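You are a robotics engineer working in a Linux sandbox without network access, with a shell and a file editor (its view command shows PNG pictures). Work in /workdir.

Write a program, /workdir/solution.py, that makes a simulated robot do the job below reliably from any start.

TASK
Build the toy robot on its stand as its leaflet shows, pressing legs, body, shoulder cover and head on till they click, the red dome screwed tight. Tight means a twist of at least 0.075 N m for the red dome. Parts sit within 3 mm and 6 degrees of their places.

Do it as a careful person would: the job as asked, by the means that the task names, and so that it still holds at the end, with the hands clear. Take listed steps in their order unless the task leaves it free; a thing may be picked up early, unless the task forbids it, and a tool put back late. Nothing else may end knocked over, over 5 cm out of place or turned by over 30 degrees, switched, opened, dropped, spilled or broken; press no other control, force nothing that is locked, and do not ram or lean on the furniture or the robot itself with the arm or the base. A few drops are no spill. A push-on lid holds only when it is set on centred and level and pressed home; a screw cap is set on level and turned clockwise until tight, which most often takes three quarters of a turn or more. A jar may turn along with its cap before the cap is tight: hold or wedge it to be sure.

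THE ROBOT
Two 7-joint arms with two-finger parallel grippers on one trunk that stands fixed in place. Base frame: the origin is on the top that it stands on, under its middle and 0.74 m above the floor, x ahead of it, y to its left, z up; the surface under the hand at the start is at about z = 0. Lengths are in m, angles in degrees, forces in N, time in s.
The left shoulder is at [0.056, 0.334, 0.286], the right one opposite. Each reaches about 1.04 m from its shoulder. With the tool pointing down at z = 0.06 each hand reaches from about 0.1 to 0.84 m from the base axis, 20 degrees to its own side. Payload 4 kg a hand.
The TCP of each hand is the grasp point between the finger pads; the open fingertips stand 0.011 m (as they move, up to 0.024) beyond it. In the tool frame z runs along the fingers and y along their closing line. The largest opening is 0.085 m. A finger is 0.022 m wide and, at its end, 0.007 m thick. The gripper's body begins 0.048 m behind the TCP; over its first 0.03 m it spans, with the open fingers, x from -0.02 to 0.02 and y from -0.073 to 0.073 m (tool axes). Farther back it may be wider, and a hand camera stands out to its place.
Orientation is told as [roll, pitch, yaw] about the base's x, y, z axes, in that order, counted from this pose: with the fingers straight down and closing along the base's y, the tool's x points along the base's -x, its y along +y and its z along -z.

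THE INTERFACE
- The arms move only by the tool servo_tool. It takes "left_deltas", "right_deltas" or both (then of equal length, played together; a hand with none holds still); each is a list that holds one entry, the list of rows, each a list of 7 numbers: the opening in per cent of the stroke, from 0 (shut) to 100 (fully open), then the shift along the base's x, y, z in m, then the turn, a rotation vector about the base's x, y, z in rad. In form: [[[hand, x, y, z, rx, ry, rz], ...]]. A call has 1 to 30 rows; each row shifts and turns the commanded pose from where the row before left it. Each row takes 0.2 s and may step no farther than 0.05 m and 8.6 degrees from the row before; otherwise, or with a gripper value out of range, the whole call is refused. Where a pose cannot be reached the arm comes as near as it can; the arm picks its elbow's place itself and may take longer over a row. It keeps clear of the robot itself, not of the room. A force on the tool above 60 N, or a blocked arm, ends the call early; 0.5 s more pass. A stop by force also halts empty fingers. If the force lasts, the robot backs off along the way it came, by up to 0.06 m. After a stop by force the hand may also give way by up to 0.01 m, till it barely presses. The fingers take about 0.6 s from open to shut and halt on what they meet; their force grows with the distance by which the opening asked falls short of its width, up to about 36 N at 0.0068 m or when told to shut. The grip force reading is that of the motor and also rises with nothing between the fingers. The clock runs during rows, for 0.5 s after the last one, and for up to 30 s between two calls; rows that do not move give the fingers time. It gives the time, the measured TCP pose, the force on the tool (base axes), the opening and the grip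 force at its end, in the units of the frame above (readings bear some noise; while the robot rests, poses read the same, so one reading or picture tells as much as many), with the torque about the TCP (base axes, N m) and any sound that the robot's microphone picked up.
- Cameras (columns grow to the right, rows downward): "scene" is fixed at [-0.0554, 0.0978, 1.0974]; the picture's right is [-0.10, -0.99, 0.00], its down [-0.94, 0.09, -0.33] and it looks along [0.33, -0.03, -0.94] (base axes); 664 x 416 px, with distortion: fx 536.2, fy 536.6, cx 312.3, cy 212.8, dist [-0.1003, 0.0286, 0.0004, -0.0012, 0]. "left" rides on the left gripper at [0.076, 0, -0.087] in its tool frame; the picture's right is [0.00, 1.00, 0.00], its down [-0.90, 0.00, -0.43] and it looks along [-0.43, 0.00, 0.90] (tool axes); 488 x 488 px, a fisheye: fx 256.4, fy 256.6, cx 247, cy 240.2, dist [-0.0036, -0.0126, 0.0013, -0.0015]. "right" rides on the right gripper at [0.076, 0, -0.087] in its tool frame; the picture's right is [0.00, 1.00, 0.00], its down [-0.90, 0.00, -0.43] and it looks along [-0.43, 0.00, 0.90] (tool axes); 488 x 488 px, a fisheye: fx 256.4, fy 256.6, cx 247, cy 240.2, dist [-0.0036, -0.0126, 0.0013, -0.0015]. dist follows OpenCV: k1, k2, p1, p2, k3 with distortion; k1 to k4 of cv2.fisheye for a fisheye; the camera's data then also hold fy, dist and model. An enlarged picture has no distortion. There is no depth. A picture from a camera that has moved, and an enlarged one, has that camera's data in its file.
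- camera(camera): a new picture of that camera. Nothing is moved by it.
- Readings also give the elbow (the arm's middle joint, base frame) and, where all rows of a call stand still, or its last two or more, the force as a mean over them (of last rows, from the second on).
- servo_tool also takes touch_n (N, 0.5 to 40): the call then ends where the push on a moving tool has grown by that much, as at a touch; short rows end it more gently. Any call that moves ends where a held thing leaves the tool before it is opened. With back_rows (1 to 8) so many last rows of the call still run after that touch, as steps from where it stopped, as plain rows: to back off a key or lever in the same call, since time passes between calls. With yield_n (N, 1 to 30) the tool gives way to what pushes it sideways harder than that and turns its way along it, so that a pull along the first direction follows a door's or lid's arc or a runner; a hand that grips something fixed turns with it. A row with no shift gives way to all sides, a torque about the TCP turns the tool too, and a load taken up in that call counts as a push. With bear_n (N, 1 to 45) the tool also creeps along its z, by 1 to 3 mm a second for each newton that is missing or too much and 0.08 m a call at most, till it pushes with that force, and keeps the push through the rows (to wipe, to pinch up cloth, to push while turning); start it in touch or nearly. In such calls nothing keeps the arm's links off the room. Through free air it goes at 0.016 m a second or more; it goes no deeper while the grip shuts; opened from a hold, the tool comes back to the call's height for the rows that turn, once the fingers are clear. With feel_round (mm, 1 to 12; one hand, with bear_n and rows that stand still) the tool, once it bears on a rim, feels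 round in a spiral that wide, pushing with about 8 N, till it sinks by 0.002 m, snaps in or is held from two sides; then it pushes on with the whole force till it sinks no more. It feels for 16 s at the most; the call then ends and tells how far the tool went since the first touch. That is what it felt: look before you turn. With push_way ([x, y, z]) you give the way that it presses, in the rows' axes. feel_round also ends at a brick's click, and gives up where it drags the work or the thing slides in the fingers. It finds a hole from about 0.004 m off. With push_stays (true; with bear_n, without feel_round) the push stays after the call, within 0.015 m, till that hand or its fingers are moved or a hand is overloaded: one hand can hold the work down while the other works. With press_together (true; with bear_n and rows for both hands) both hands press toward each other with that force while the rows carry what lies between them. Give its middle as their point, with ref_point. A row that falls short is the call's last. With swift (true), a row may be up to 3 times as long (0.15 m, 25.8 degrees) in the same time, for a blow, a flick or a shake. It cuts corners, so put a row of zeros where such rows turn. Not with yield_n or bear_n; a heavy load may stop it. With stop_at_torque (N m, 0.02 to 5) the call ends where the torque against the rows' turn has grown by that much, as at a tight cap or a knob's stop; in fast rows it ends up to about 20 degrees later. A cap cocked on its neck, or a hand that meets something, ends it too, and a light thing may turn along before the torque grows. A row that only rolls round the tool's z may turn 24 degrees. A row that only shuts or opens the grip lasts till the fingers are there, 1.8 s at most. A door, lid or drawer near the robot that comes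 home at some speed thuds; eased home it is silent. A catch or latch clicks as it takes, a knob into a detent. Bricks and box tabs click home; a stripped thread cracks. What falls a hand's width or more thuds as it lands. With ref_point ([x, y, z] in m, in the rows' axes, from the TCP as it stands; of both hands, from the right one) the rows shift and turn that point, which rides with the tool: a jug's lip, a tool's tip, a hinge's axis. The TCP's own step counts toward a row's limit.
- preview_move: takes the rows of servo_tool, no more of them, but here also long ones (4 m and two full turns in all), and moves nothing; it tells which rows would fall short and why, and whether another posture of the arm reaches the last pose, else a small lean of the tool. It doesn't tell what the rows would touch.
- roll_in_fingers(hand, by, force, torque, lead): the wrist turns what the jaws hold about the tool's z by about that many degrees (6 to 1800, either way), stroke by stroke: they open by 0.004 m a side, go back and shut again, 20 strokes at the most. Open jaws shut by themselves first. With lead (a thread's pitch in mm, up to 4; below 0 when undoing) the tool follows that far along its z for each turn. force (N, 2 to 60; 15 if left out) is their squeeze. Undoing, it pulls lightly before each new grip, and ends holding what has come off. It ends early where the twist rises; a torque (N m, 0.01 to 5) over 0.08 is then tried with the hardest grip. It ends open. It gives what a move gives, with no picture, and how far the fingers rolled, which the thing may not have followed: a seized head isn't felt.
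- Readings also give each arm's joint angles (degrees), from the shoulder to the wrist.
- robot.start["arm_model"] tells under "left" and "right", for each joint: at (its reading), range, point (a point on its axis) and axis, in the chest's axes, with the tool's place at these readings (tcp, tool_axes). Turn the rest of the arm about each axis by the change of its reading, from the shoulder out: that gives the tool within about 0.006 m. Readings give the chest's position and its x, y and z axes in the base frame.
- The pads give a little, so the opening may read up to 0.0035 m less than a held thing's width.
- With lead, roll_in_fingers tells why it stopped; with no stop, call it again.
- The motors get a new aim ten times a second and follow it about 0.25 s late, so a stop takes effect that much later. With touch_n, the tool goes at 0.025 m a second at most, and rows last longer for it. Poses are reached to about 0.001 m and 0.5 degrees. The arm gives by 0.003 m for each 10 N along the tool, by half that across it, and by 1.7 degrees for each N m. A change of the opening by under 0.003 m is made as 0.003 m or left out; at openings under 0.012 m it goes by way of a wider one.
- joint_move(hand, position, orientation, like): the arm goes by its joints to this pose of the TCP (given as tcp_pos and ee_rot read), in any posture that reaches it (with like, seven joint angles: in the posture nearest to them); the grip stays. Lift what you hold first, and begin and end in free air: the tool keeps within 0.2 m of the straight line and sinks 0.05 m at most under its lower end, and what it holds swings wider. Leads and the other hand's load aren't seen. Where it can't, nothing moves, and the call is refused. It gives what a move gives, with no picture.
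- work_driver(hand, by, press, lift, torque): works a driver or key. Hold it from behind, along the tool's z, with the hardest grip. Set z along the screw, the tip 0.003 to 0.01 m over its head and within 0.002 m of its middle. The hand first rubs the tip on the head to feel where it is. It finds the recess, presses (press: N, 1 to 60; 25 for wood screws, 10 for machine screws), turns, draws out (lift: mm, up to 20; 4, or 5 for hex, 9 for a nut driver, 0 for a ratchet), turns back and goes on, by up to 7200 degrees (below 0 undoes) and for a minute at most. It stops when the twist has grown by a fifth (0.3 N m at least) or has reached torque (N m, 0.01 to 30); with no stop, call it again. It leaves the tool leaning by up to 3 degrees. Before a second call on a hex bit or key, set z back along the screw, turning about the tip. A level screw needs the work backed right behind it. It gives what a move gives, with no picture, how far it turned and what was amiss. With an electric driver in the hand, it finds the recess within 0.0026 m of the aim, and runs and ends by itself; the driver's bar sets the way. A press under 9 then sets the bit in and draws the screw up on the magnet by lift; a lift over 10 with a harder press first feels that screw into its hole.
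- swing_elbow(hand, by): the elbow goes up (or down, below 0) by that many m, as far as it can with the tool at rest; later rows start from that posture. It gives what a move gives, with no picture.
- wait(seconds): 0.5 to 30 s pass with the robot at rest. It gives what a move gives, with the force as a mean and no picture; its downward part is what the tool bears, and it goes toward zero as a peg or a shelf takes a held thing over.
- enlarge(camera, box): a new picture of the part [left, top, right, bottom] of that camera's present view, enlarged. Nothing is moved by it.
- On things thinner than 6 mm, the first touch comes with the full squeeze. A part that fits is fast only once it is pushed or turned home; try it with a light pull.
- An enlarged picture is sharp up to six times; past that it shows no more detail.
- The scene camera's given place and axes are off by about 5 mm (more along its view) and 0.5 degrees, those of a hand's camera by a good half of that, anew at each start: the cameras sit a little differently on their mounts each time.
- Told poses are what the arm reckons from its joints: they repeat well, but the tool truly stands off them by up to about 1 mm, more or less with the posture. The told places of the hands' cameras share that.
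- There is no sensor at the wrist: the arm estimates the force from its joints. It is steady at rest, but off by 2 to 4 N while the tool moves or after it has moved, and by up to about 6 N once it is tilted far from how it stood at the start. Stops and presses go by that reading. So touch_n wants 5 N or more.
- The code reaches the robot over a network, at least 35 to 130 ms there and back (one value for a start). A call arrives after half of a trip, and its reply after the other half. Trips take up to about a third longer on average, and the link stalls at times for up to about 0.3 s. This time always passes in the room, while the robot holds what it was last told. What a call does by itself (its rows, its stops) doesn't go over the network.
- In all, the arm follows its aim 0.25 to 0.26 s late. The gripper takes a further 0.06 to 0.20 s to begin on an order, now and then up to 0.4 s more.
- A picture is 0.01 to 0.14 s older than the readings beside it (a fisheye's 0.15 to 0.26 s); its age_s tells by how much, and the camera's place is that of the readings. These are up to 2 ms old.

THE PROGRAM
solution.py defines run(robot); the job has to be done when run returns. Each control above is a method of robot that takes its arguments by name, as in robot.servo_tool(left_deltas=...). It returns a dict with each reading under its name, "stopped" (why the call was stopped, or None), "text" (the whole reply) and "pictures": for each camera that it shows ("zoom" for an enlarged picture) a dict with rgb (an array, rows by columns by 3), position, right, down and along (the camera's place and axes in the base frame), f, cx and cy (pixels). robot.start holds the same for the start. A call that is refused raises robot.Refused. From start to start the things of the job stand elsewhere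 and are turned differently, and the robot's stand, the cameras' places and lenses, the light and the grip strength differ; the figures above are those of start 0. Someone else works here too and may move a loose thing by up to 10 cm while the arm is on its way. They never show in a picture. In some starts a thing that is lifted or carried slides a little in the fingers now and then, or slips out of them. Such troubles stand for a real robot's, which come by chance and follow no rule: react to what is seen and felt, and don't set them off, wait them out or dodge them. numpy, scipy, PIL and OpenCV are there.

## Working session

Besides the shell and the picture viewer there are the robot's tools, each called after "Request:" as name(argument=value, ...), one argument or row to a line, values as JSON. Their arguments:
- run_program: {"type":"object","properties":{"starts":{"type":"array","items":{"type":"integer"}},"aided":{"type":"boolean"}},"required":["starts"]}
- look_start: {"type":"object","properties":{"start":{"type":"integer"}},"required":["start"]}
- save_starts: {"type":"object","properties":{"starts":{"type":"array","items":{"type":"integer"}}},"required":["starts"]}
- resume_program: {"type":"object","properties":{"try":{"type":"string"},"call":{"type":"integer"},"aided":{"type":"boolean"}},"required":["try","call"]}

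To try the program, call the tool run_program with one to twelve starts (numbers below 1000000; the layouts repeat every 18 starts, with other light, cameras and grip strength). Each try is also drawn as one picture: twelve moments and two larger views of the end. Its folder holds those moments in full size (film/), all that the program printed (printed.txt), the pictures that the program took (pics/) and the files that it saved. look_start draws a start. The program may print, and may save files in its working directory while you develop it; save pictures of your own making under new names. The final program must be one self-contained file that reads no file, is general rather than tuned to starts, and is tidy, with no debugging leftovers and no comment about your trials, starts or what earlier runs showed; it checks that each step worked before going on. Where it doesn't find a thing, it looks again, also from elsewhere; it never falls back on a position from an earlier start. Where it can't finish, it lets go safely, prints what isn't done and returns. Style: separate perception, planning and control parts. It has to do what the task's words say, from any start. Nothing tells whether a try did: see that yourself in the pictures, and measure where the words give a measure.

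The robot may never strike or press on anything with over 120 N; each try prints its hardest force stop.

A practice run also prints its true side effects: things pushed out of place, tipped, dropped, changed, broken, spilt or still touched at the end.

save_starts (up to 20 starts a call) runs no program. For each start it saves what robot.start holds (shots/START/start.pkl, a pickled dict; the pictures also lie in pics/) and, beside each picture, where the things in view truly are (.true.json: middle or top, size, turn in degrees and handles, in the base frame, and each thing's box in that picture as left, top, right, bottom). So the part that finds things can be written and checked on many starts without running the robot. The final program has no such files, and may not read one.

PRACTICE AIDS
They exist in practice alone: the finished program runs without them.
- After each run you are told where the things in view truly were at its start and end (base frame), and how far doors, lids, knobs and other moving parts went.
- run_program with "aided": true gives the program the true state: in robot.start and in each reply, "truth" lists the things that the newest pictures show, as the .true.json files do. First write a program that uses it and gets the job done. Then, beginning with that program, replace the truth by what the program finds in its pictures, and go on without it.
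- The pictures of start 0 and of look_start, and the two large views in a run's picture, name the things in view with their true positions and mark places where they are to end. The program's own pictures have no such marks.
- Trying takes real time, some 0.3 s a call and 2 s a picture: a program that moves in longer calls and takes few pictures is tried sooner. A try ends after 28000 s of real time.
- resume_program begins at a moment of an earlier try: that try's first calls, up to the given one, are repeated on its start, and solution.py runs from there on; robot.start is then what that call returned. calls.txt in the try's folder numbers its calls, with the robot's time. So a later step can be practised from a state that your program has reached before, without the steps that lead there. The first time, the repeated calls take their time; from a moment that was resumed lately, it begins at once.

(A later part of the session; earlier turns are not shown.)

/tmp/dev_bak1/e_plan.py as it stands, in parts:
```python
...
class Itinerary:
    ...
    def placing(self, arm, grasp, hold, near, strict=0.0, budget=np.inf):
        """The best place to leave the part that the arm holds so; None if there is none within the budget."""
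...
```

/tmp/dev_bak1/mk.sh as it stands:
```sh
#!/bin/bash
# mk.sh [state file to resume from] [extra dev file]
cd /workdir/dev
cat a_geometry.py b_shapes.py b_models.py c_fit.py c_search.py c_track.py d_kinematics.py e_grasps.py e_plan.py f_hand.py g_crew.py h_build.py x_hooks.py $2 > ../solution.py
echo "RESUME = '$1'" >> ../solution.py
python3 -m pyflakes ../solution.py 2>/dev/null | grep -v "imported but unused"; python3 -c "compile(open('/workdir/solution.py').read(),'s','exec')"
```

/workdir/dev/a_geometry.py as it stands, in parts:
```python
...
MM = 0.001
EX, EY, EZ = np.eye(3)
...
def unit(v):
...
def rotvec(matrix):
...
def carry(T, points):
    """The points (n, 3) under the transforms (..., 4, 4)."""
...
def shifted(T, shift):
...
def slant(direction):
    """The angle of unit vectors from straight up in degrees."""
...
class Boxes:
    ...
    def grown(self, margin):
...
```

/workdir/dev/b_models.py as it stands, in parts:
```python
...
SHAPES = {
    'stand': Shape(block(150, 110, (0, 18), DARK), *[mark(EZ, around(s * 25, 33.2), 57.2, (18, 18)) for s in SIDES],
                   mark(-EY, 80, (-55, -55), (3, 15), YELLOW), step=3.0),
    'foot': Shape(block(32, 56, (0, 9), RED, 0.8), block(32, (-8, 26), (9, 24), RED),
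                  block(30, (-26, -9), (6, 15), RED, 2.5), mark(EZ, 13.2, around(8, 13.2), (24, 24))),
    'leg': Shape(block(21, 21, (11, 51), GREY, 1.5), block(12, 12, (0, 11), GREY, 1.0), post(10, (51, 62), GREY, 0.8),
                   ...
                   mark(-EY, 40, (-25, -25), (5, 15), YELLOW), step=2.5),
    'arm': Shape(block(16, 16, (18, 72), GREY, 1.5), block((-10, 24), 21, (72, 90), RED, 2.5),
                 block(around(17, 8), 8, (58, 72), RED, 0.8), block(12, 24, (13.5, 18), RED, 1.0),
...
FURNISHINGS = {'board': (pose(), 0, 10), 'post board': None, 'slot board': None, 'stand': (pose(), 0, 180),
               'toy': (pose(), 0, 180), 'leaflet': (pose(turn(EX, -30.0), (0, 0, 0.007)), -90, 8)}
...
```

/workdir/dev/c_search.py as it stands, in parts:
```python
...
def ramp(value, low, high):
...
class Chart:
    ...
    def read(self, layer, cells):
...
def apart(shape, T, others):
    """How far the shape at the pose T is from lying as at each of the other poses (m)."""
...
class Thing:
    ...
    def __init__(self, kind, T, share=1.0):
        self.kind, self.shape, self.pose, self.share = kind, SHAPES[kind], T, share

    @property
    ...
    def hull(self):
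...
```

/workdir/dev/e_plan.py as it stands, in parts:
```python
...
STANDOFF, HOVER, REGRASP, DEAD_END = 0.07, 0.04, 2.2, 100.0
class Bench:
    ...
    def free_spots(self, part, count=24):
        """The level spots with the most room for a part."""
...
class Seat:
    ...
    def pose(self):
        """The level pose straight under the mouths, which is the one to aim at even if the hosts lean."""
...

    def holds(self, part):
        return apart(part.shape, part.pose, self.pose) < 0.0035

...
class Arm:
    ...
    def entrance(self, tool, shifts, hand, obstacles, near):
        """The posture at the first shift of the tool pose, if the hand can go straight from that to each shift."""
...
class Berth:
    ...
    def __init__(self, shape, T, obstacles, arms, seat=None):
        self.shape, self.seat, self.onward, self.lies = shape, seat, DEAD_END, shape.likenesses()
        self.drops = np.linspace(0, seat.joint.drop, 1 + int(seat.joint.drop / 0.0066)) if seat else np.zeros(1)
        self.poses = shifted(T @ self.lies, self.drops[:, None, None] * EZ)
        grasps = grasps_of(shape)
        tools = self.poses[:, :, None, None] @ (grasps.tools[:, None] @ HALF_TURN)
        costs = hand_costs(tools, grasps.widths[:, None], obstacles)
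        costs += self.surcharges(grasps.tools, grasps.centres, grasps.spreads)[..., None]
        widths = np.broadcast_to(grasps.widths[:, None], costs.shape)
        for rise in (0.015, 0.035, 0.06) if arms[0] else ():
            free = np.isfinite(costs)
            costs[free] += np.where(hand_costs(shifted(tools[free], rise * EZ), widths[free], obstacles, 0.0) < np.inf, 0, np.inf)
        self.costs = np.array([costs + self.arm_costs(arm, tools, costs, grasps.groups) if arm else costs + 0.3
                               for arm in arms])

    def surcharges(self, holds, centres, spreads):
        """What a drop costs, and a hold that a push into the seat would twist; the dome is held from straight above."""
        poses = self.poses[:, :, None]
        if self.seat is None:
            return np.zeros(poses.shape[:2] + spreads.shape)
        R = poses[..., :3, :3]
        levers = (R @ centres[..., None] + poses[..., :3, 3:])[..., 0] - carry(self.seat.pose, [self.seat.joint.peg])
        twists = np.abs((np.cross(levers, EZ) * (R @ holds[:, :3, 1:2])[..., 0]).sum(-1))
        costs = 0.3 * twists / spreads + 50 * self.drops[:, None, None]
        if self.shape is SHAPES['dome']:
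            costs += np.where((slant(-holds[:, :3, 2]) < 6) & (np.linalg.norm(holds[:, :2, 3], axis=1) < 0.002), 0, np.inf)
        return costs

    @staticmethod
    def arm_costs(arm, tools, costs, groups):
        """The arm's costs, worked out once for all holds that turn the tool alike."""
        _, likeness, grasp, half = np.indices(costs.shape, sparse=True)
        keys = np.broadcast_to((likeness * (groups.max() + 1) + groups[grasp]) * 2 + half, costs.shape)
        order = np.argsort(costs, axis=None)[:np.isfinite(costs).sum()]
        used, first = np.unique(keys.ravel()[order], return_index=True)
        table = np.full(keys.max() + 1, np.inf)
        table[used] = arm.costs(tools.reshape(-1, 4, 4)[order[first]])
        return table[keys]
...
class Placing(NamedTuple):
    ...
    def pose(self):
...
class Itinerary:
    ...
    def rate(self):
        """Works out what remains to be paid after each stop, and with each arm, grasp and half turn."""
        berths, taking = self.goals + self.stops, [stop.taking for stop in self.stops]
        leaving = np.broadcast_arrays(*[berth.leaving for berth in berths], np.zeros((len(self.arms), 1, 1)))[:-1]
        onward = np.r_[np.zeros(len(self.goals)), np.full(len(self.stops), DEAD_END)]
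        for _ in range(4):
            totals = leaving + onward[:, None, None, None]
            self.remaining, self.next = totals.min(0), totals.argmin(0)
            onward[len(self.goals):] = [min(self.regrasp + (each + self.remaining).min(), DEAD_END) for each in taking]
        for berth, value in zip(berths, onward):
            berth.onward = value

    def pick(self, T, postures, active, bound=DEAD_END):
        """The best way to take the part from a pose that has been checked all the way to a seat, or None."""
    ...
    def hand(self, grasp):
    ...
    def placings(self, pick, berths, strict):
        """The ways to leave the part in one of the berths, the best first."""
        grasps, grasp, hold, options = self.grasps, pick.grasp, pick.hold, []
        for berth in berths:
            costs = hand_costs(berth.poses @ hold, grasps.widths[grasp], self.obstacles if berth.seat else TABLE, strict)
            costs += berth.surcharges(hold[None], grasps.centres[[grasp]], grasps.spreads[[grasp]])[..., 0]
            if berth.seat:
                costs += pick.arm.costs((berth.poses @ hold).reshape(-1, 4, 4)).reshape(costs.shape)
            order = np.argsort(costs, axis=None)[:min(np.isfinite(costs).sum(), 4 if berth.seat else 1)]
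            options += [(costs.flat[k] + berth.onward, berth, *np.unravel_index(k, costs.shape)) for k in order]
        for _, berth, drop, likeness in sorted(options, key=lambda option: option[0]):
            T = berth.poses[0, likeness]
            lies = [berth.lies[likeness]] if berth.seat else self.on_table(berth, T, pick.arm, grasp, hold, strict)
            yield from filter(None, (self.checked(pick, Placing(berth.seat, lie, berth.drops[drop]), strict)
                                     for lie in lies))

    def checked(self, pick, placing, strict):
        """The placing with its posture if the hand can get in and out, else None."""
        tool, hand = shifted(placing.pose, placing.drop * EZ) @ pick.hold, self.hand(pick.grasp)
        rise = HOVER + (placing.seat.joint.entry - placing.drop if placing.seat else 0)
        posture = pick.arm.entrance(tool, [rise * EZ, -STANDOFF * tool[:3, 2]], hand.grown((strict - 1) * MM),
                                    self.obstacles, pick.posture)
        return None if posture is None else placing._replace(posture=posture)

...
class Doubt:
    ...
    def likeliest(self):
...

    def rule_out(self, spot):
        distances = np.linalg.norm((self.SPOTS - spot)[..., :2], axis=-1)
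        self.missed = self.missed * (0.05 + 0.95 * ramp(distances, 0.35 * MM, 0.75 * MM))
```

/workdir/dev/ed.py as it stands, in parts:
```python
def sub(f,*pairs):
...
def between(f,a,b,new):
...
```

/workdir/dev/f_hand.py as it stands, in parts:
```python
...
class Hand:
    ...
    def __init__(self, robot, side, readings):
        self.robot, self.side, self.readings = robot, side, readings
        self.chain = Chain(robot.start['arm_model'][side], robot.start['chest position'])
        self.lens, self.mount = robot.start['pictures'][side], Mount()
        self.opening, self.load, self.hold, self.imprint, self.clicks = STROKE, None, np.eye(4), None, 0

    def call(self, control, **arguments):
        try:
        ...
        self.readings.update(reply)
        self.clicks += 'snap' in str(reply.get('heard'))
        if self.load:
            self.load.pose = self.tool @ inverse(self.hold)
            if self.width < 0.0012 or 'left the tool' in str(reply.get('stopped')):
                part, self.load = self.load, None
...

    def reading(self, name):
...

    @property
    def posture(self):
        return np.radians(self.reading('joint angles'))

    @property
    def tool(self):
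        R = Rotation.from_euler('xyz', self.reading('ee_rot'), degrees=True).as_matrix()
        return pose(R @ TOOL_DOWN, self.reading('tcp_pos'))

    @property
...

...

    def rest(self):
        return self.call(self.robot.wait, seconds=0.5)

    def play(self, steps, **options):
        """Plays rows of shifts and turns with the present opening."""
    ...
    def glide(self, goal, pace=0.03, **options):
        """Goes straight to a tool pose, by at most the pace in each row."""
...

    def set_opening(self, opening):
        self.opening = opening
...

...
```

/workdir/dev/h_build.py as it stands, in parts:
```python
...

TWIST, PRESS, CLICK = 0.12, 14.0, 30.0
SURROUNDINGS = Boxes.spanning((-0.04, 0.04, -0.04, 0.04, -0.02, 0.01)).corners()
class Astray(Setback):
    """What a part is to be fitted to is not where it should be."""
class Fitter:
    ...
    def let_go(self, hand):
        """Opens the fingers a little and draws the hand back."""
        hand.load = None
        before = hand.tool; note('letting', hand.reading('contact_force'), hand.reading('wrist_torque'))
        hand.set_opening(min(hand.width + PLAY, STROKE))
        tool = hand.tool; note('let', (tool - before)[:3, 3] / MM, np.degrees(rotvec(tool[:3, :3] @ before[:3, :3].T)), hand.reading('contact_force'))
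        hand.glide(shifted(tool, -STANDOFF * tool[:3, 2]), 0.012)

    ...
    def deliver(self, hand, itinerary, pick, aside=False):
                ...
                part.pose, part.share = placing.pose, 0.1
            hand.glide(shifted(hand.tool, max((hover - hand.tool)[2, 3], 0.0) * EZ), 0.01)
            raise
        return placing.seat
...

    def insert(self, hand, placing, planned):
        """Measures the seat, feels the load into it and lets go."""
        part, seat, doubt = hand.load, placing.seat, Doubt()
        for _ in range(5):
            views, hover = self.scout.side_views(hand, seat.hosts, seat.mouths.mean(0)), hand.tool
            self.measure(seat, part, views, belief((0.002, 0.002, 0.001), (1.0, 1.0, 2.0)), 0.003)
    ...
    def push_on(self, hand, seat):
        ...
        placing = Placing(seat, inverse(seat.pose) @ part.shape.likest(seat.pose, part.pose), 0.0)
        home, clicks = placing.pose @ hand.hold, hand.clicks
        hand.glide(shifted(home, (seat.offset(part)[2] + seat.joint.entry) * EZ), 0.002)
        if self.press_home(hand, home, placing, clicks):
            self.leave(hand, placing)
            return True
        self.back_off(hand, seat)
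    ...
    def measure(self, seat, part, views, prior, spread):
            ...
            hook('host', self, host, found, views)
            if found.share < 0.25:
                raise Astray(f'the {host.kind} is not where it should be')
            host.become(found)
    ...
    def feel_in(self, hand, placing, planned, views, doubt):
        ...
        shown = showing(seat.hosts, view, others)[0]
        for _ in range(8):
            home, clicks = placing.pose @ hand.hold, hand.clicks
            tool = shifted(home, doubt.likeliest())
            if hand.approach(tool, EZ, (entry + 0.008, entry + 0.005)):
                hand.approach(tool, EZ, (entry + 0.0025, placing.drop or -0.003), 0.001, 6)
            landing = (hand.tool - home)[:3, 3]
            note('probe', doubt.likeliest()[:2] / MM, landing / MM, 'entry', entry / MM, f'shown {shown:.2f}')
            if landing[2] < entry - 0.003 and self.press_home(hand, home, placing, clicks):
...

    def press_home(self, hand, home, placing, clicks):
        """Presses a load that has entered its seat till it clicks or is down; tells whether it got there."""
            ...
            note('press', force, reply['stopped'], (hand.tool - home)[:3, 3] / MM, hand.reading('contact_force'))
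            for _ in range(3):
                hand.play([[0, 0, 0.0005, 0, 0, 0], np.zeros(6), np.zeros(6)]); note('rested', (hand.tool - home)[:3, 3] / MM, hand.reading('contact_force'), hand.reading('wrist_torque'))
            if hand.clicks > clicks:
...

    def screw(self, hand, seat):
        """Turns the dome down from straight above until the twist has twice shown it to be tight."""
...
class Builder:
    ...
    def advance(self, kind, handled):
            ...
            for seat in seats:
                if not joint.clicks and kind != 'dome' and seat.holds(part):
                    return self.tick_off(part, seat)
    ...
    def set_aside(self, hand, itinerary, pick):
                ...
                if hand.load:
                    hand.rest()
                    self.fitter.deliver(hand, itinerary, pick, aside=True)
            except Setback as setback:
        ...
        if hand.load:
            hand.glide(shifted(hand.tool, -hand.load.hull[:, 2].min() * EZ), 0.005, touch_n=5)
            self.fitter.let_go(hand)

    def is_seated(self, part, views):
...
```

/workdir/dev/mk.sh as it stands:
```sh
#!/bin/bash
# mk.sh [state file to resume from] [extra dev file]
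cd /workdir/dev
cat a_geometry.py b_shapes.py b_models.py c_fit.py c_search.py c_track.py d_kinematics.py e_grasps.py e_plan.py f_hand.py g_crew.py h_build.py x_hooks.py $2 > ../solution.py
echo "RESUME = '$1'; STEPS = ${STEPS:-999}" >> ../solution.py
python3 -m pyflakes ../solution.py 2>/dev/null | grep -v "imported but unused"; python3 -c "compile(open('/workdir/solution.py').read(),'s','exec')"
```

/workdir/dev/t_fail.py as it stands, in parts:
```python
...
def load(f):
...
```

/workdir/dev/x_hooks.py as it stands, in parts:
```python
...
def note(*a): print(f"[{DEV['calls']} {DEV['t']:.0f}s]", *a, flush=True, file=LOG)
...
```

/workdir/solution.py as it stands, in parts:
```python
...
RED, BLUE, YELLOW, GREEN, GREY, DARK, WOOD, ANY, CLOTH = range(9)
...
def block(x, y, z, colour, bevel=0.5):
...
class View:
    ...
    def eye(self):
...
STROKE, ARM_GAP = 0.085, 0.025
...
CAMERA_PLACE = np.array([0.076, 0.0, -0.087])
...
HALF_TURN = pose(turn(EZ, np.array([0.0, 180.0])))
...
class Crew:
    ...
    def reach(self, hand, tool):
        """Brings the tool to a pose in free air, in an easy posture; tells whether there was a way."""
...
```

```bash
cd /workdir/dev; cat > /tmp/e1.py <<'EOF'
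exec(open('ed.py').read())
sub('b_models.py', 'block((-10, 24), 21, (72, 90), RED, 2.5)', 'block((-10, 24), 20, (72, 90), RED, 2.5)')
sub('c_search.py', "        self.kind, self.shape, self.pose, self.share = kind, SHAPES[kind], T, share\n",
    "        self.kind, self.shape, self.pose, self.share, self.clicked = kind, SHAPES[kind], T, share, False\n")
sub('f_hand.py', "self.hold, self.imprint, self.clicks = STROKE, None, np.eye(4), None, 0", "self.hold, self.imprint, self.idle = STROKE, None, np.eye(4), None, 0.0",
"""        self.clicks += 'snap' in str(reply.get('heard'))
        if self.load:
""", """        if self.load:
            self.load.clicked |= 'snap' in str(reply.get('heard'))
""",
"""    def rest(self):
        return self.call(self.robot.wait, seconds=0.5)
""", """    def rest(self):
        self.call(self.robot.wait, seconds=0.5)
        self.idle = self.reading('contact_force')[2]
""",
"""    def set_opening(self""", '''    def press(self, force):
        """Presses down and takes the push back again; gives the tool's pose under the push."""
        self.play(np.zeros((10, 6)), bear_n=force, push_way=[0, 0, -1])
        lowest = self.tool
        note('press', force, self.reading('contact_force'), self.reading('wrist_torque'))
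        for _ in range(4):
            push = self.reading('contact_force')[2] - self.idle
            if push > 5:
                self.play(np.outer((1, 0, 0), (0, 0, 0.18 * MM * push, 0, 0, 0)))
                note('eased', (self.tool - lowest)[:3, 3] / MM, self.reading('contact_force'), self.idle)
        return lowest

    def set_opening(self''')
between('e_plan.py', "    def surcharges(self", "    @staticmethod\n    def arm_costs", '''    def surcharges(self, holds, centres, spreads):
        """What a drop costs, a hold that the push into the seat would twist or tip, and one that is seen end on."""
        if self.seat is None:
            return np.zeros(self.poses.shape[:2] + holds.shape[:2])
        poses, joint = self.poses[:, :, None, None], self.seat.joint
        tools = poses @ holds
        levers = carry(poses, centres[:, None, None])[..., 0, :] - carry(self.seat.pose, [joint.peg])
        twists = np.abs((np.cross(levers, EZ) * tools[..., :3, 1]).sum(-1)) / spreads[:, None]
        tipping = np.linalg.norm(levers[..., :2], axis=-1) / 0.02 * joint.clicks
        sights = unit(carry(tools, [CAMERA_PLACE]) - carry(poses, [self.shape.middle]))[..., 0, :]
        costs = 50 * self.drops[:, None, None, None] + 0.3 * twists + tipping ** 2 + 0.6 * ramp(slant(sights), 25, 10)
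        if self.shape is SHAPES['dome']:
            upright = (slant(-holds[..., :3, 2]) < 6) & (np.linalg.norm(holds[..., :2, 3], axis=-1) < 0.002)
            costs += np.where(upright, 0, np.inf)
        return costs

''')
sub('e_plan.py', """        tools = self.poses[:, :, None, None] @ (grasps.tools[:, None] @ HALF_TURN)
""", """        holds = grasps.tools[:, None] @ HALF_TURN
        tools = self.poses[:, :, None, None] @ holds
""", "self.surcharges(grasps.tools, grasps.centres, grasps.spreads)[..., None]", "self.surcharges(holds, grasps.centres, grasps.spreads)",
"berth.surcharges(hold[None], grasps.centres[[grasp]], grasps.spreads[[grasp]])[..., 0]", "berth.surcharges(hold[None, None], grasps.centres[[grasp]], grasps.spreads[[grasp]])[..., 0, 0]",
"""        rise = HOVER + (placing.seat.joint.entry - placing.drop if placing.seat else 0)
        posture = pick.arm.entrance(tool, [rise * EZ, -STANDOFF * tool[:3, 2]], hand.grown((strict - 1) * MM),
                                    self.obstacles, pick.posture)
""", """        shifts = [HOVER * EZ, -STANDOFF * tool[:3, 2]]
        if placing.seat:
            out, aside = (placing.seat.joint.entry - placing.drop) * EZ, placing.seat.overhang
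            shifts = [out + aside + HOVER * EZ, out + 0.008 * EZ, shifts[1]]
        posture = pick.arm.entrance(tool, shifts, hand.grown((strict - 1) * MM), self.obstacles, pick.posture)
""",
"""    def holds(self, part):
""", '''    @property
    def overhang(self):
        """The level way from the peg to the part's axis; it leads away from the host."""
        return -self.pose[:3, :3] @ (self.joint.peg * (1 - EZ))

    def holds(self, part):
''')
sub('h_build.py', """        before = hand.tool; note('letting', hand.reading('contact_force'), hand.reading('wrist_torque'))
""", "", """        tool = hand.tool; note('let', (tool - before)[:3, 3] / MM, np.degrees(rotvec(tool[:3, :3] @ before[:3, :3].T)), hand.reading('contact_force'))
""", "        tool = hand.tool\n",
"""            hand.glide(shifted(hand.tool, max((hover - hand.tool)[2, 3], 0.0) * EZ), 0.01)
""", """            hand.glide(hover if hand.load else shifted(hand.tool, max((hover - hand.tool)[2, 3], 0.0) * EZ), 0.01)
""",
"for _ in range(5):\n            views, hover", "for _ in range(3):\n            views, hover",
"        home, clicks = placing.pose @ hand.hold, hand.clicks\n        hand.glide", "        home = placing.pose @ hand.hold\n        hand.glide",
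"        if self.press_home(hand, home, placing, clicks):\n            self.leave", "        if self.press_home(hand, home, placing):\n            self.leave",
"""            if found.share < 0.25:
                raise Astray(f'the {host.kind} is not""", """            moved = host.kind not in FURNISHINGS and apart(host.shape, host.pose, found.pose) > 0.005
            if found.share < (0.4 if moved else 0.22):
                raise Astray(f'the {host.kind} is not""",
"""        for _ in range(8):
            home, clicks = placing.pose @ hand.hold, hand.clicks
            tool = shifted(home, doubt.likeliest())
""", """        for _ in range(4):
            home, aim = placing.pose @ hand.hold, doubt.likeliest()
            tool = shifted(home, aim)
""", "note('probe', doubt.likeliest()[:2] / MM", "note('probe', aim[:2] / MM",
"self.press_home(hand, home, placing, clicks):\n                return True\n            doubt.rule_out(landing)", "self.press_home(hand, home, placing):\n                return True\n            doubt.rule_out(aim, landing)",
"""                if not joint.clicks and kind != 'dome' and seat.holds(part):""", """                if part.clicked == joint.clicks and kind != 'dome' and seat.holds(part):""",
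"""                    hand.rest()
                    self.fitter.deliver""", """                    hand.glide(shifted(hand.tool, 0.015 * EZ), touch_n=10)
                    self.fitter.deliver""",
"""            hand.glide(shifted(hand.tool, -hand.load.hull[:, 2].min() * EZ), 0.005, touch_n=5)
            self.fitter.let_go(hand)
""", """            self.fitter.abandon(hand)
""",
"""    def insert(self""", '''    def abandon(self, hand):
        """Lowers a load over a free spot, just as it is held, till it touches."""
        part = hand.load
        for spot in self.bench.free_spots(part, 8):
            if self.crew.reach(hand, shifted(hand.tool, spot + 0.1 * EZ - part.middle)):
                break
        hand.glide(shifted(hand.tool, -part.hull[:, 2].min() * EZ), 0.005, touch_n=5)
        self.let_go(hand)

    def insert(self''')
between('h_build.py', "    def press_home(self", "    def screw(self", '''    def press_home(self, hand, home, placing):
        """Presses a load that has entered its seat till it clicks or is down; tells whether it got there."""
        part, level = hand.load, home[2, 3] + placing.drop
        if not placing.seat.joint.clicks:
            return part.kind == 'dome' or hand.tool[2, 3] < level + 0.001 or hand.press(PRESS)[2, 3] < level + 0.003
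        for force in CLICK:
            hand.press(force)
            if part.clicked:
                return True
        return False

''')
sub('h_build.py', "TWIST, PRESS, CLICK = 0.12, 14.0, 30.0", "TWIST, PRESS, CLICK = 0.12, 14.0, (30.0, 39.0)")
between('e_plan.py', "    def rule_out(self", None, '''    def rule_out(self, *spots):
        distances = np.min([np.linalg.norm((self.SPOTS - spot)[..., :2], axis=-1) for spot in spots], 0)
        self.missed = self.missed * (0.05 + 0.95 * ramp(distances, 0.35 * MM, 0.75 * MM))
''')
EOF
python3 /tmp/e1.py; grep -n "def carry" -A5 a_geometry.py; grep -n "def ramp" -A4 *.py | head; sed -i 's/share=t.share)/XX/' x_hooks.py; STEPS=1 ./mk.sh /workdir/runs/031_start3/state_470.pkl; tail -1 ../solution.py; cat t_plan.py
```

```text
57:def carry(T, points):
58-    """The points (n, 3) under the transforms (..., 4, 4)."""
59-    return np.asarray(points) @ np.swapaxes(T[..., :3, :3], -1, -2) + T[..., None, :3, 3]
60-
61-
62-def shifted(T, shift):
c_search.py:11:def ramp(value, low, high):
c_search.py-12-    return np.clip((value - low) / (high - low), 0, 1)
c_search.py-13-
c_search.py-14-
c_search.py-15-def colour_maps(rgb):
RESUME = '/workdir/runs/031_start3/state_470.pkl'; STEPS = 1
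exec(open('/workdir/dev/t_detect.py').read().split("if __na"+"me__")[0])
S0=pickle.load(open('/workdir/shots/0/start.pkl','rb'))
def bench_of(st):
    b=Bench(); b.things=[Thing(*x) for x in pickle.load(open(f'/tmp/det{st}.pkl','rb')) if x[2]>.4 or x[0] not in COUNTS]
    y=[x.middle[1] for x in b.things[:3]]; b.low,b.high=np.array((0.02,min(y)-.24)),np.array((0.53,max(y)+.24))
    if not os.path.exists(f'/tmp/cloth{st}.pkl'):
        vs=calibrated(st)[0]; c=find_cloths(vs,b.low,b.high,b.things); pickle.dump((c.frames,c.halves),open(f'/tmp/cloth{st}.pkl','wb'))
    b.clutter=Boxes(*pickle.load(open(f'/tmp/cloth{st}.pkl','rb')))
    ant=max(b.of_kind('antenna'),key=lambda t:t.middle[0]).middle
    b.things.append(Thing('leaflet',pose(turn(EZ,-90.),(ant[0]+0.1,ant[1]+0.3,0))@FURNISHINGS['leaflet'][0]))
    return b
if __name__=='__main__':
  chains={s:Chain(S0['arm_model'][s],S0['chest position']) for s in ('left','right')}; arms=[Arm(s,chains) for s in chains]
  for k in COUNTS: grasps_of(SHAPES[k])
  for st in map(int,sys.argv[1:]):
    b=bench_of(st); t0=time.time(); fitted={'stand':b.of_kind('stand')}; msg=[]; active='left'
    post={s:np.radians(S0[s+'_joint angles']) for s in chains}
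    for kind,joint in LEAFLET.items():
        fitted[kind]=[]; seats=seats_on(kind,joint,fitted[joint.host])
        while seats:
            loose=[t for t in b.of_kind(kind) if t not in fitted[kind]]; m=kind[:3]+':'
            if not loose: part=Thing(kind,np.eye(4)); b.things.append(part); m+='missing'; pick=None
            for n in range(5):
                for part in loose:
                    it=Itinerary(b,arms,part,seats,REGRASP+n); pick=it.pick(part.pose,post,active)
                    if pick: break
                if not pick: m+='FAIL!!'; pickle.dump(([(t.kind,t.pose,t.share) for t in b.things],(b.clutter.frames,b.clutter.halves),b.low,b.high,{k:[b.things.index(t) for t in v] for k,v in fitted.items()},b.things.index(part)),open(f'/tmp/fail_{st}_{kind}.pkl','wb')); break
                loose=[part]; active=pick.arm.side; pl=pick.placing; post[active]=pl.posture
                m+=f"{active[0]}{slant(-(pick.pose@pick.hold)[:3,2]):.0f}>{slant(-(pl.pose@pick.hold)[:3,2]):.0f}w{it.grasps.widths[pick.grasp]*1000:.0f}"+(f'd{pl.drop*1000:.0f}' if pl.drop else '')
                part.pose=pl.pose
                if pl.seat in seats: break
                m+='[H]' if pl.seat else '[T]'
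            seat=pl.seat if pick and pl.seat in seats else seats[0]
            part.pose=seat.pose; seats.remove(seat); fitted[kind].append(part); msg.append(m)
    print(st,f'{time.time()-t0:.0f}s',' '.join(m for m in msg if '[' in m or '!' in m or 'miss' in m),flush=True)
```

```bash
cd /workdir/dev; ls /tmp/det*.pkl | wc -l; (timeout 560 python3 t_plan.py 0 1 2 3 4 5 6 7 8 > /tmp/p1.txt 2>&1 &); timeout 560 python3 t_plan.py 9 10 11 12 13 14 15 16 17 > /tmp/p2.txt 2>&1; sleep 5; cat /tmp/p1.txt /tmp/p2.txt | cut -c1-420
```

```text
18
Traceback (most recent call last):
  File "/workdir/dev/t_plan.py", line 16, in <module>
    b=bench_of(st); t0=time.time(); fitted={'stand':b.of_kind('stand')}; msg=[]; active='left'
  File "/workdir/dev/t_plan.py", line 4, in bench_of
    b=Bench(); b.things=[Thing(*x) for x in pickle.load(open(f'/tmp/det{st}.pkl','rb')) if x[2]>.4 or x[0] not in COUNTS]
                                                        ~~~~^^^^^^^^^^^^^^^^^^^^^^^^^^
FileNotFoundError: [Errno 2] No such file or directory: '/tmp/det9.pkl'
```

```bash
cd /workdir/dev; ls /tmp/det*.pkl | tr '\n' ' '; pgrep -af t_plan; cat /tmp/p1.txt
```

```text
/tmp/det0.pkl /tmp/det1.pkl /tmp/det2.pkl /tmp/det24.pkl /tmp/det25.pkl /tmp/det26.pkl /tmp/det27.pkl /tmp/det28.pkl /tmp/det29.pkl /tmp/det3.pkl /tmp/det30.pkl /tmp/det31.pkl /tmp/det32.pkl /tmp/det33.pkl /tmp/det34.pkl /tmp/det35.pkl /tmp/det4.pkl /tmp/det5.pkl 8532 timeout 560 python3 t_plan.py 0 1 2 3 4 5 6 7 8
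```

```bash
cd /workdir/dev; pkill -f t_plan.py; (timeout 570 python3 t_plan.py 0 1 2 3 4 5 24 25 26 > /tmp/p1.txt 2>&1 &); timeout 570 python3 t_plan.py 27 28 29 30 31 32 33 34 35 > /tmp/p2.txt 2>&1; sleep 5; cat /tmp/p1.txt /tmp/p2.txt | cut -c1-420
```

```text
0 61s leg:r0>0w22[T]r45>45w22 pan:l15>15w44[T]l30>60w44d20 arm:l2>2w34[T]l62>30w34[H]l0>0w20 arm:r15>13w12[T]l62>30w34[H]l15>15w20
1 42s bat:missingFAIL!! arm:r3>2w34[T]r62>30w34[H]l0>0w20 arm:l5>15w17[T]r30>45w20
2 52s leg:l15>15w12[T]l45>45w22 arm:r10>2w34[T]r62>30w34[H]l0>0w20 arm:l3>2w17[T]l62>30w34[H]l0>0w20 dom:r4>0w22[T]l0>0w22
3 56s leg:l1>0w22[T]l45>45w22 bod:l18>30w62[T]l45>45w70 pan:l16>75w44[H]l15>15w28 arm:l17>17w17[T]l62>30w34[H]l15>15w20 arm:l14>2w17[T]l62>30w34[H]l0>0w20 dom:r11>15w22[T]l0>0w22
4 84s foo:r11>15w32[T]r0>0w34 leg:r1>0w22[T]r45>45w22 arm:l7>13w17[T]l62>30w34[H]l15>15w20 arm:r18>13w17[T]l62>30w34[H]l15>15w20
5 56s leg:l1>30w62[T]l30>60w22 bod:l12>15w70[T]l0>90w70 pan:l0>0w50[T]l45>45w44d20 arm:l14>75w20[H]l15>15w20 arm:r47>45w34[H]l15>15w20 dom:r5>0w22[T]l0>0w22
24 62s foo:r15>15w32[T]r0>0w34 pan:l32>30w44[T]l30>60w44d20 arm:l2>2w17[T]r47>45w34[H]l0>0w20 arm:l13>17w34[T]r62>30w34[H]r0>0w20
25 62s leg:missingFAIL!! arm:l13>13w17[T]l62>30w34[H]l0>0w20 arm:r13>15w32[T]l62>30w34[H]l15>15w20 hea:FAIL!!
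26 51s leg:l3>30w62[T]l30>60w22 arm:r12>13w34[T]l62>30w34[H]l0>0w20 arm:FAIL!! dom:r5>0w22[T]l0>0w22
27 59s pan:r3>0w50[T]r60>30w44d20 arm:l12>13w16[T]l62>30w34[H]l15>15w20 arm:l3>2w34[T]l62>30w34[H]r0>0w20
28 84s leg:r1>0w22[T]r45>45w22 pan:l45>45w44d8[H]l30>30w44d20 arm:l2>2w17[T]r62>30w34[H]r0>0w20 arm:l21>28w34[T]l62>30w34[H]l0>0w20
29 58s bod:l3>15w62[T]l45>45w70 bat:l2>0w14[T]l60>30w14d7 arm:l2>2w16[T]l62>30w34[H]l15>15w20 arm:l10>2w17[T]l62>30w34[H]l0>0w20 dom:r3>0w22[T]l0>0w22
30 54s leg:l14>15w22[T]l30>60w22 bod:l9>15w62[T]l45>45w70 arm:r2>2w16[T]r62>30w34[H]l0>0w20 arm:l18>2w17[T]r62>30w34[H]l0>0w20 dom:r17>15w22[T]l0>0w22
31 64s leg:r0>0w62[T]l45>45w22 bod:l23>75w70[T]l0>0w50 arm:l1>2w17[T]l62>30w34[H]l15>15w20 arm:r10>2w17[T]r62>30w34[H]r0>0w20 dom:r16>15w22[T]r0>0w22
32 53s pan:r12>15w50[T]l45>45w44d20 arm:l13>13w17[T]r47>45w34[H]l15>15w20 arm:FAIL!! dom:l16>15w22[T]l0>0w22
33 44s arm:l62>30w34[H]l15>15w20 arm:l17>17w34[T]l62>30w34[H]l0>0w20
34 78s leg:l1>0w62[T]l45>45w22 bod:l14>30w70[T]r45>45w70 pan:l30>60w44[H]l0>0w28d7 arm:l17>17w17[T]l62>30w34[H]l15>15w20 arm:l37>43w17[T]r62>30w34[H]l15>15w20 dom:r5>0w22[T]l0>0w22
```

```bash
cd /workdir/dev; cat /tmp/p2.txt | tail -1 | cut -c1-300; cat t_fail.py t_diag.py; ls -la /tmp/fail_*
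```

```text
34 78s leg:l1>0w62[T]l45>45w22 bod:l14>30w70[T]r45>45w70 pan:l30>60w44[H]l0>0w28d7 arm:l17>17w17[T]l62>30w34[H]l15>15w20 arm:l37>43w17[T]r62>30w34[H]l15>15w20 dom:r5>0w22[T]l0>0w22
exec(open('/workdir/dev/t_plan.py').read().split("if __na"+"me__")[0])
import glob
def load(f):
    th,cl,lo,hi,fi,ip=pickle.load(open(f,'rb')); b=Bench(); b.things=[Thing(*x) for x in th]; b.clutter=Boxes(*cl); b.low,b.high=lo,hi
    return b,{k:[b.things[i] for i in v] for k,v in fi.items()},b.things[ip]
if __name__=='__main__':
  ims=[]
  for f in sorted(glob.glob('/tmp/fail_*')):
    st=int(f.split('_')[1]); b,fi,part=load(f)
    if part.middle[0]<0.02: continue
    vs=calibrated(st)[0]
    vs=sorted([v for v in vs if cells_of(v,part.middle[None])[1][0]],key=lambda v:np.linalg.norm(v.eye-part.middle))
    for v in vs[:2]:
        im=v.rgb.copy(); c,d=v.project(part.middle); r=int(0.11*v.f/d)
        for p in v.project(b.clutter.frames[:,:3,3]+b.clutter.halves*EZ)[0]: cv2.circle(im,tuple(p.astype(int)),3,(0,255,255),-1)
        for p in v.project(part.hull)[0]: cv2.circle(im,tuple(p.astype(int)),2,(0,255,0),-1)
        im=cv2.getRectSubPix(im,(2*r,2*r),tuple(map(float,c)))
        ims.append(label(cv2.resize(im,(320,320),interpolation=cv2.INTER_AREA),f'{st} {part.kind} {part.middle.round(2)}'))
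  grid(ims,4)
exec(open('/workdir/dev/t_fail.py').read().split("if __na"+"me__")[0])
chains={s:Chain(S0['arm_model'][s],S0['chest position']) for s in ('left','right')}; arms=[Arm(s,chains) for s in chains]
for f in sys.argv[1:] or sorted(glob.glob('/tmp/fail_*')):
    b,fi,part=load(f); kind=part.kind
    if part.middle[0]<0.02 or kind=='head': continue
    joint=LEAFLET[kind]; seats=[x for x in seats_on(kind,joint,fi[joint.host]) if not x.taken(kind,b,part)]
    it=Itinerary(b,arms,part,seats,REGRASP); print(f,'stops',[(('H' if x.seat else 'T'),round(float(x.onward),1)) for x in it.stops])
    cl=b.clutter; b.clutter=NOTHING; noc=b.obstacles(part); b.clutter=cl
    sets={'all':it.obstacles,'nocloth':noc,'things':Boxes.join([ROOM,boxes_of(b.others(part))]),'noleaf':Boxes.join([ROOM,boxes_of([t for t in b.others(part) if t.kind!='leaflet'])]),'room':ROOM}
    for k,o in sets.items():
        s0=Berth(part.shape,part.pose,o,[None]); s1=Berth(part.shape,part.pose,o,arms); tot=s1.costs[:,0]+(it.grasps.flaws[:,None]+it.remaining)[:,None]
        print('  ',k,np.isfinite(s0.costs).sum(),np.isfinite(s1.costs).sum((1,2,3,4)),tot.min((1,2,3)).round(1),end=';')
    e0=Arm.entrance; log=[]
    def ent(self,tool,shifts,hand,obstacles,near):
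        q=e0(self,tool,shifts,hand,obstacles,near)
        ways=np.concatenate([shifted(tool,np.linspace(0,1,8)[1:,None]*sh) for sh in shifts])
        log.append(f"{self.side[0]}{tool[:3,3].round(2)}t{slant(-tool[:3,2]):.0f}{'ok' if q is not None else 'gap%.0f'%(1000*hand.at(ways).gap(Boxes.join([obstacles,self.partner,self.chain.column]),0.002).min())}"); return q
    Arm.entrance=ent; p=it.pick(part.pose,dict(PARKING),'left'); Arm.entrance=e0
    print('\n  ',bool(p),len(log),*log[:4],'...',*log[-2:])
-rw-r--r-- 1 agent agent 36302 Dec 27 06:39 /tmp/fail_1_battery.pkl
-rw-r--r-- 1 agent agent 32416 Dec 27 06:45 /tmp/fail_25_head.pkl
-rw-r--r-- 1 agent agent 32309 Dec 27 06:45 /tmp/fail_25_leg.pkl
-rw-r--r-- 1 agent agent 39696 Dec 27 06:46 /tmp/fail_26_arm.pkl
-rw-r--r-- 1 agent agent 35552 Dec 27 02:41 /tmp/fail_29_battery.pkl
-rw-r--r-- 1 agent agent 34470 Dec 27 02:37 /tmp/fail_30_body.pkl
-rw-r--r-- 1 agent agent 53378 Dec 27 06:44 /tmp/fail_32_arm.pkl
-rw-r--r-- 1 agent agent 53351 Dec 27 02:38 /tmp/fail_32_panel.pkl
-rw-r--r-- 1 agent agent 55479 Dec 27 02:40 /tmp/fail_35_panel.pkl
```

```bash
cd /workdir/dev; sed -i "s/ or kind=='head'//" t_diag.py; python3 t_diag.py /tmp/fail_26_arm.pkl /tmp/fail_32_arm.pkl /tmp/fail_25_head.pkl 2>&1 | cut -c1-400
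```

```text
/tmp/fail_26_arm.pkl stops [('H', 5.6), ('H', 7.1), ('H', 5.6), ('H', 5.9), ('T', 12.7), ('T', 14.2), ('T', 14.2)]
   all 0 [0 0] [inf inf];   nocloth 0 [0 0] [inf inf];   things 0 [0 0] [inf inf];   noleaf 0 [0 0] [inf inf];   room 713 [696 519] [10.9 12.8];
   False 0 ...
/tmp/fail_32_arm.pkl stops [('H', 5.4), ('H', 5.7), ('H', 5.3), ('H', 5.6), ('T', 12.4), ('T', 13.9), ('T', 14.2)]
   all 0 [0 0] [inf inf];   nocloth 231 [  0 131] [ inf 16.6];   things 278 [  0 131] [inf 17.];   noleaf 278 [  0 131] [inf 17.];   room 410 [  0 253] [ inf 12.4];
   False 0 ...
/tmp/fail_25_head.pkl stops [('T', 5.0), ('T', 5.0), ('T', 3.7), ('T', 8.9), ('T', 5.0)]
   all 0 [0 0] [inf inf];   nocloth 0 [0 0] [inf inf];   things 0 [0 0] [inf inf];   noleaf 2680 [2222    0] [2.4 inf];   room 2713 [2255    0] [2.8 inf];
   False 0 ...
```

```bash
cd /workdir/dev; ./mk.sh; tail -1 ../solution.py
```

```text
RESUME = ''; STEPS = 999
```

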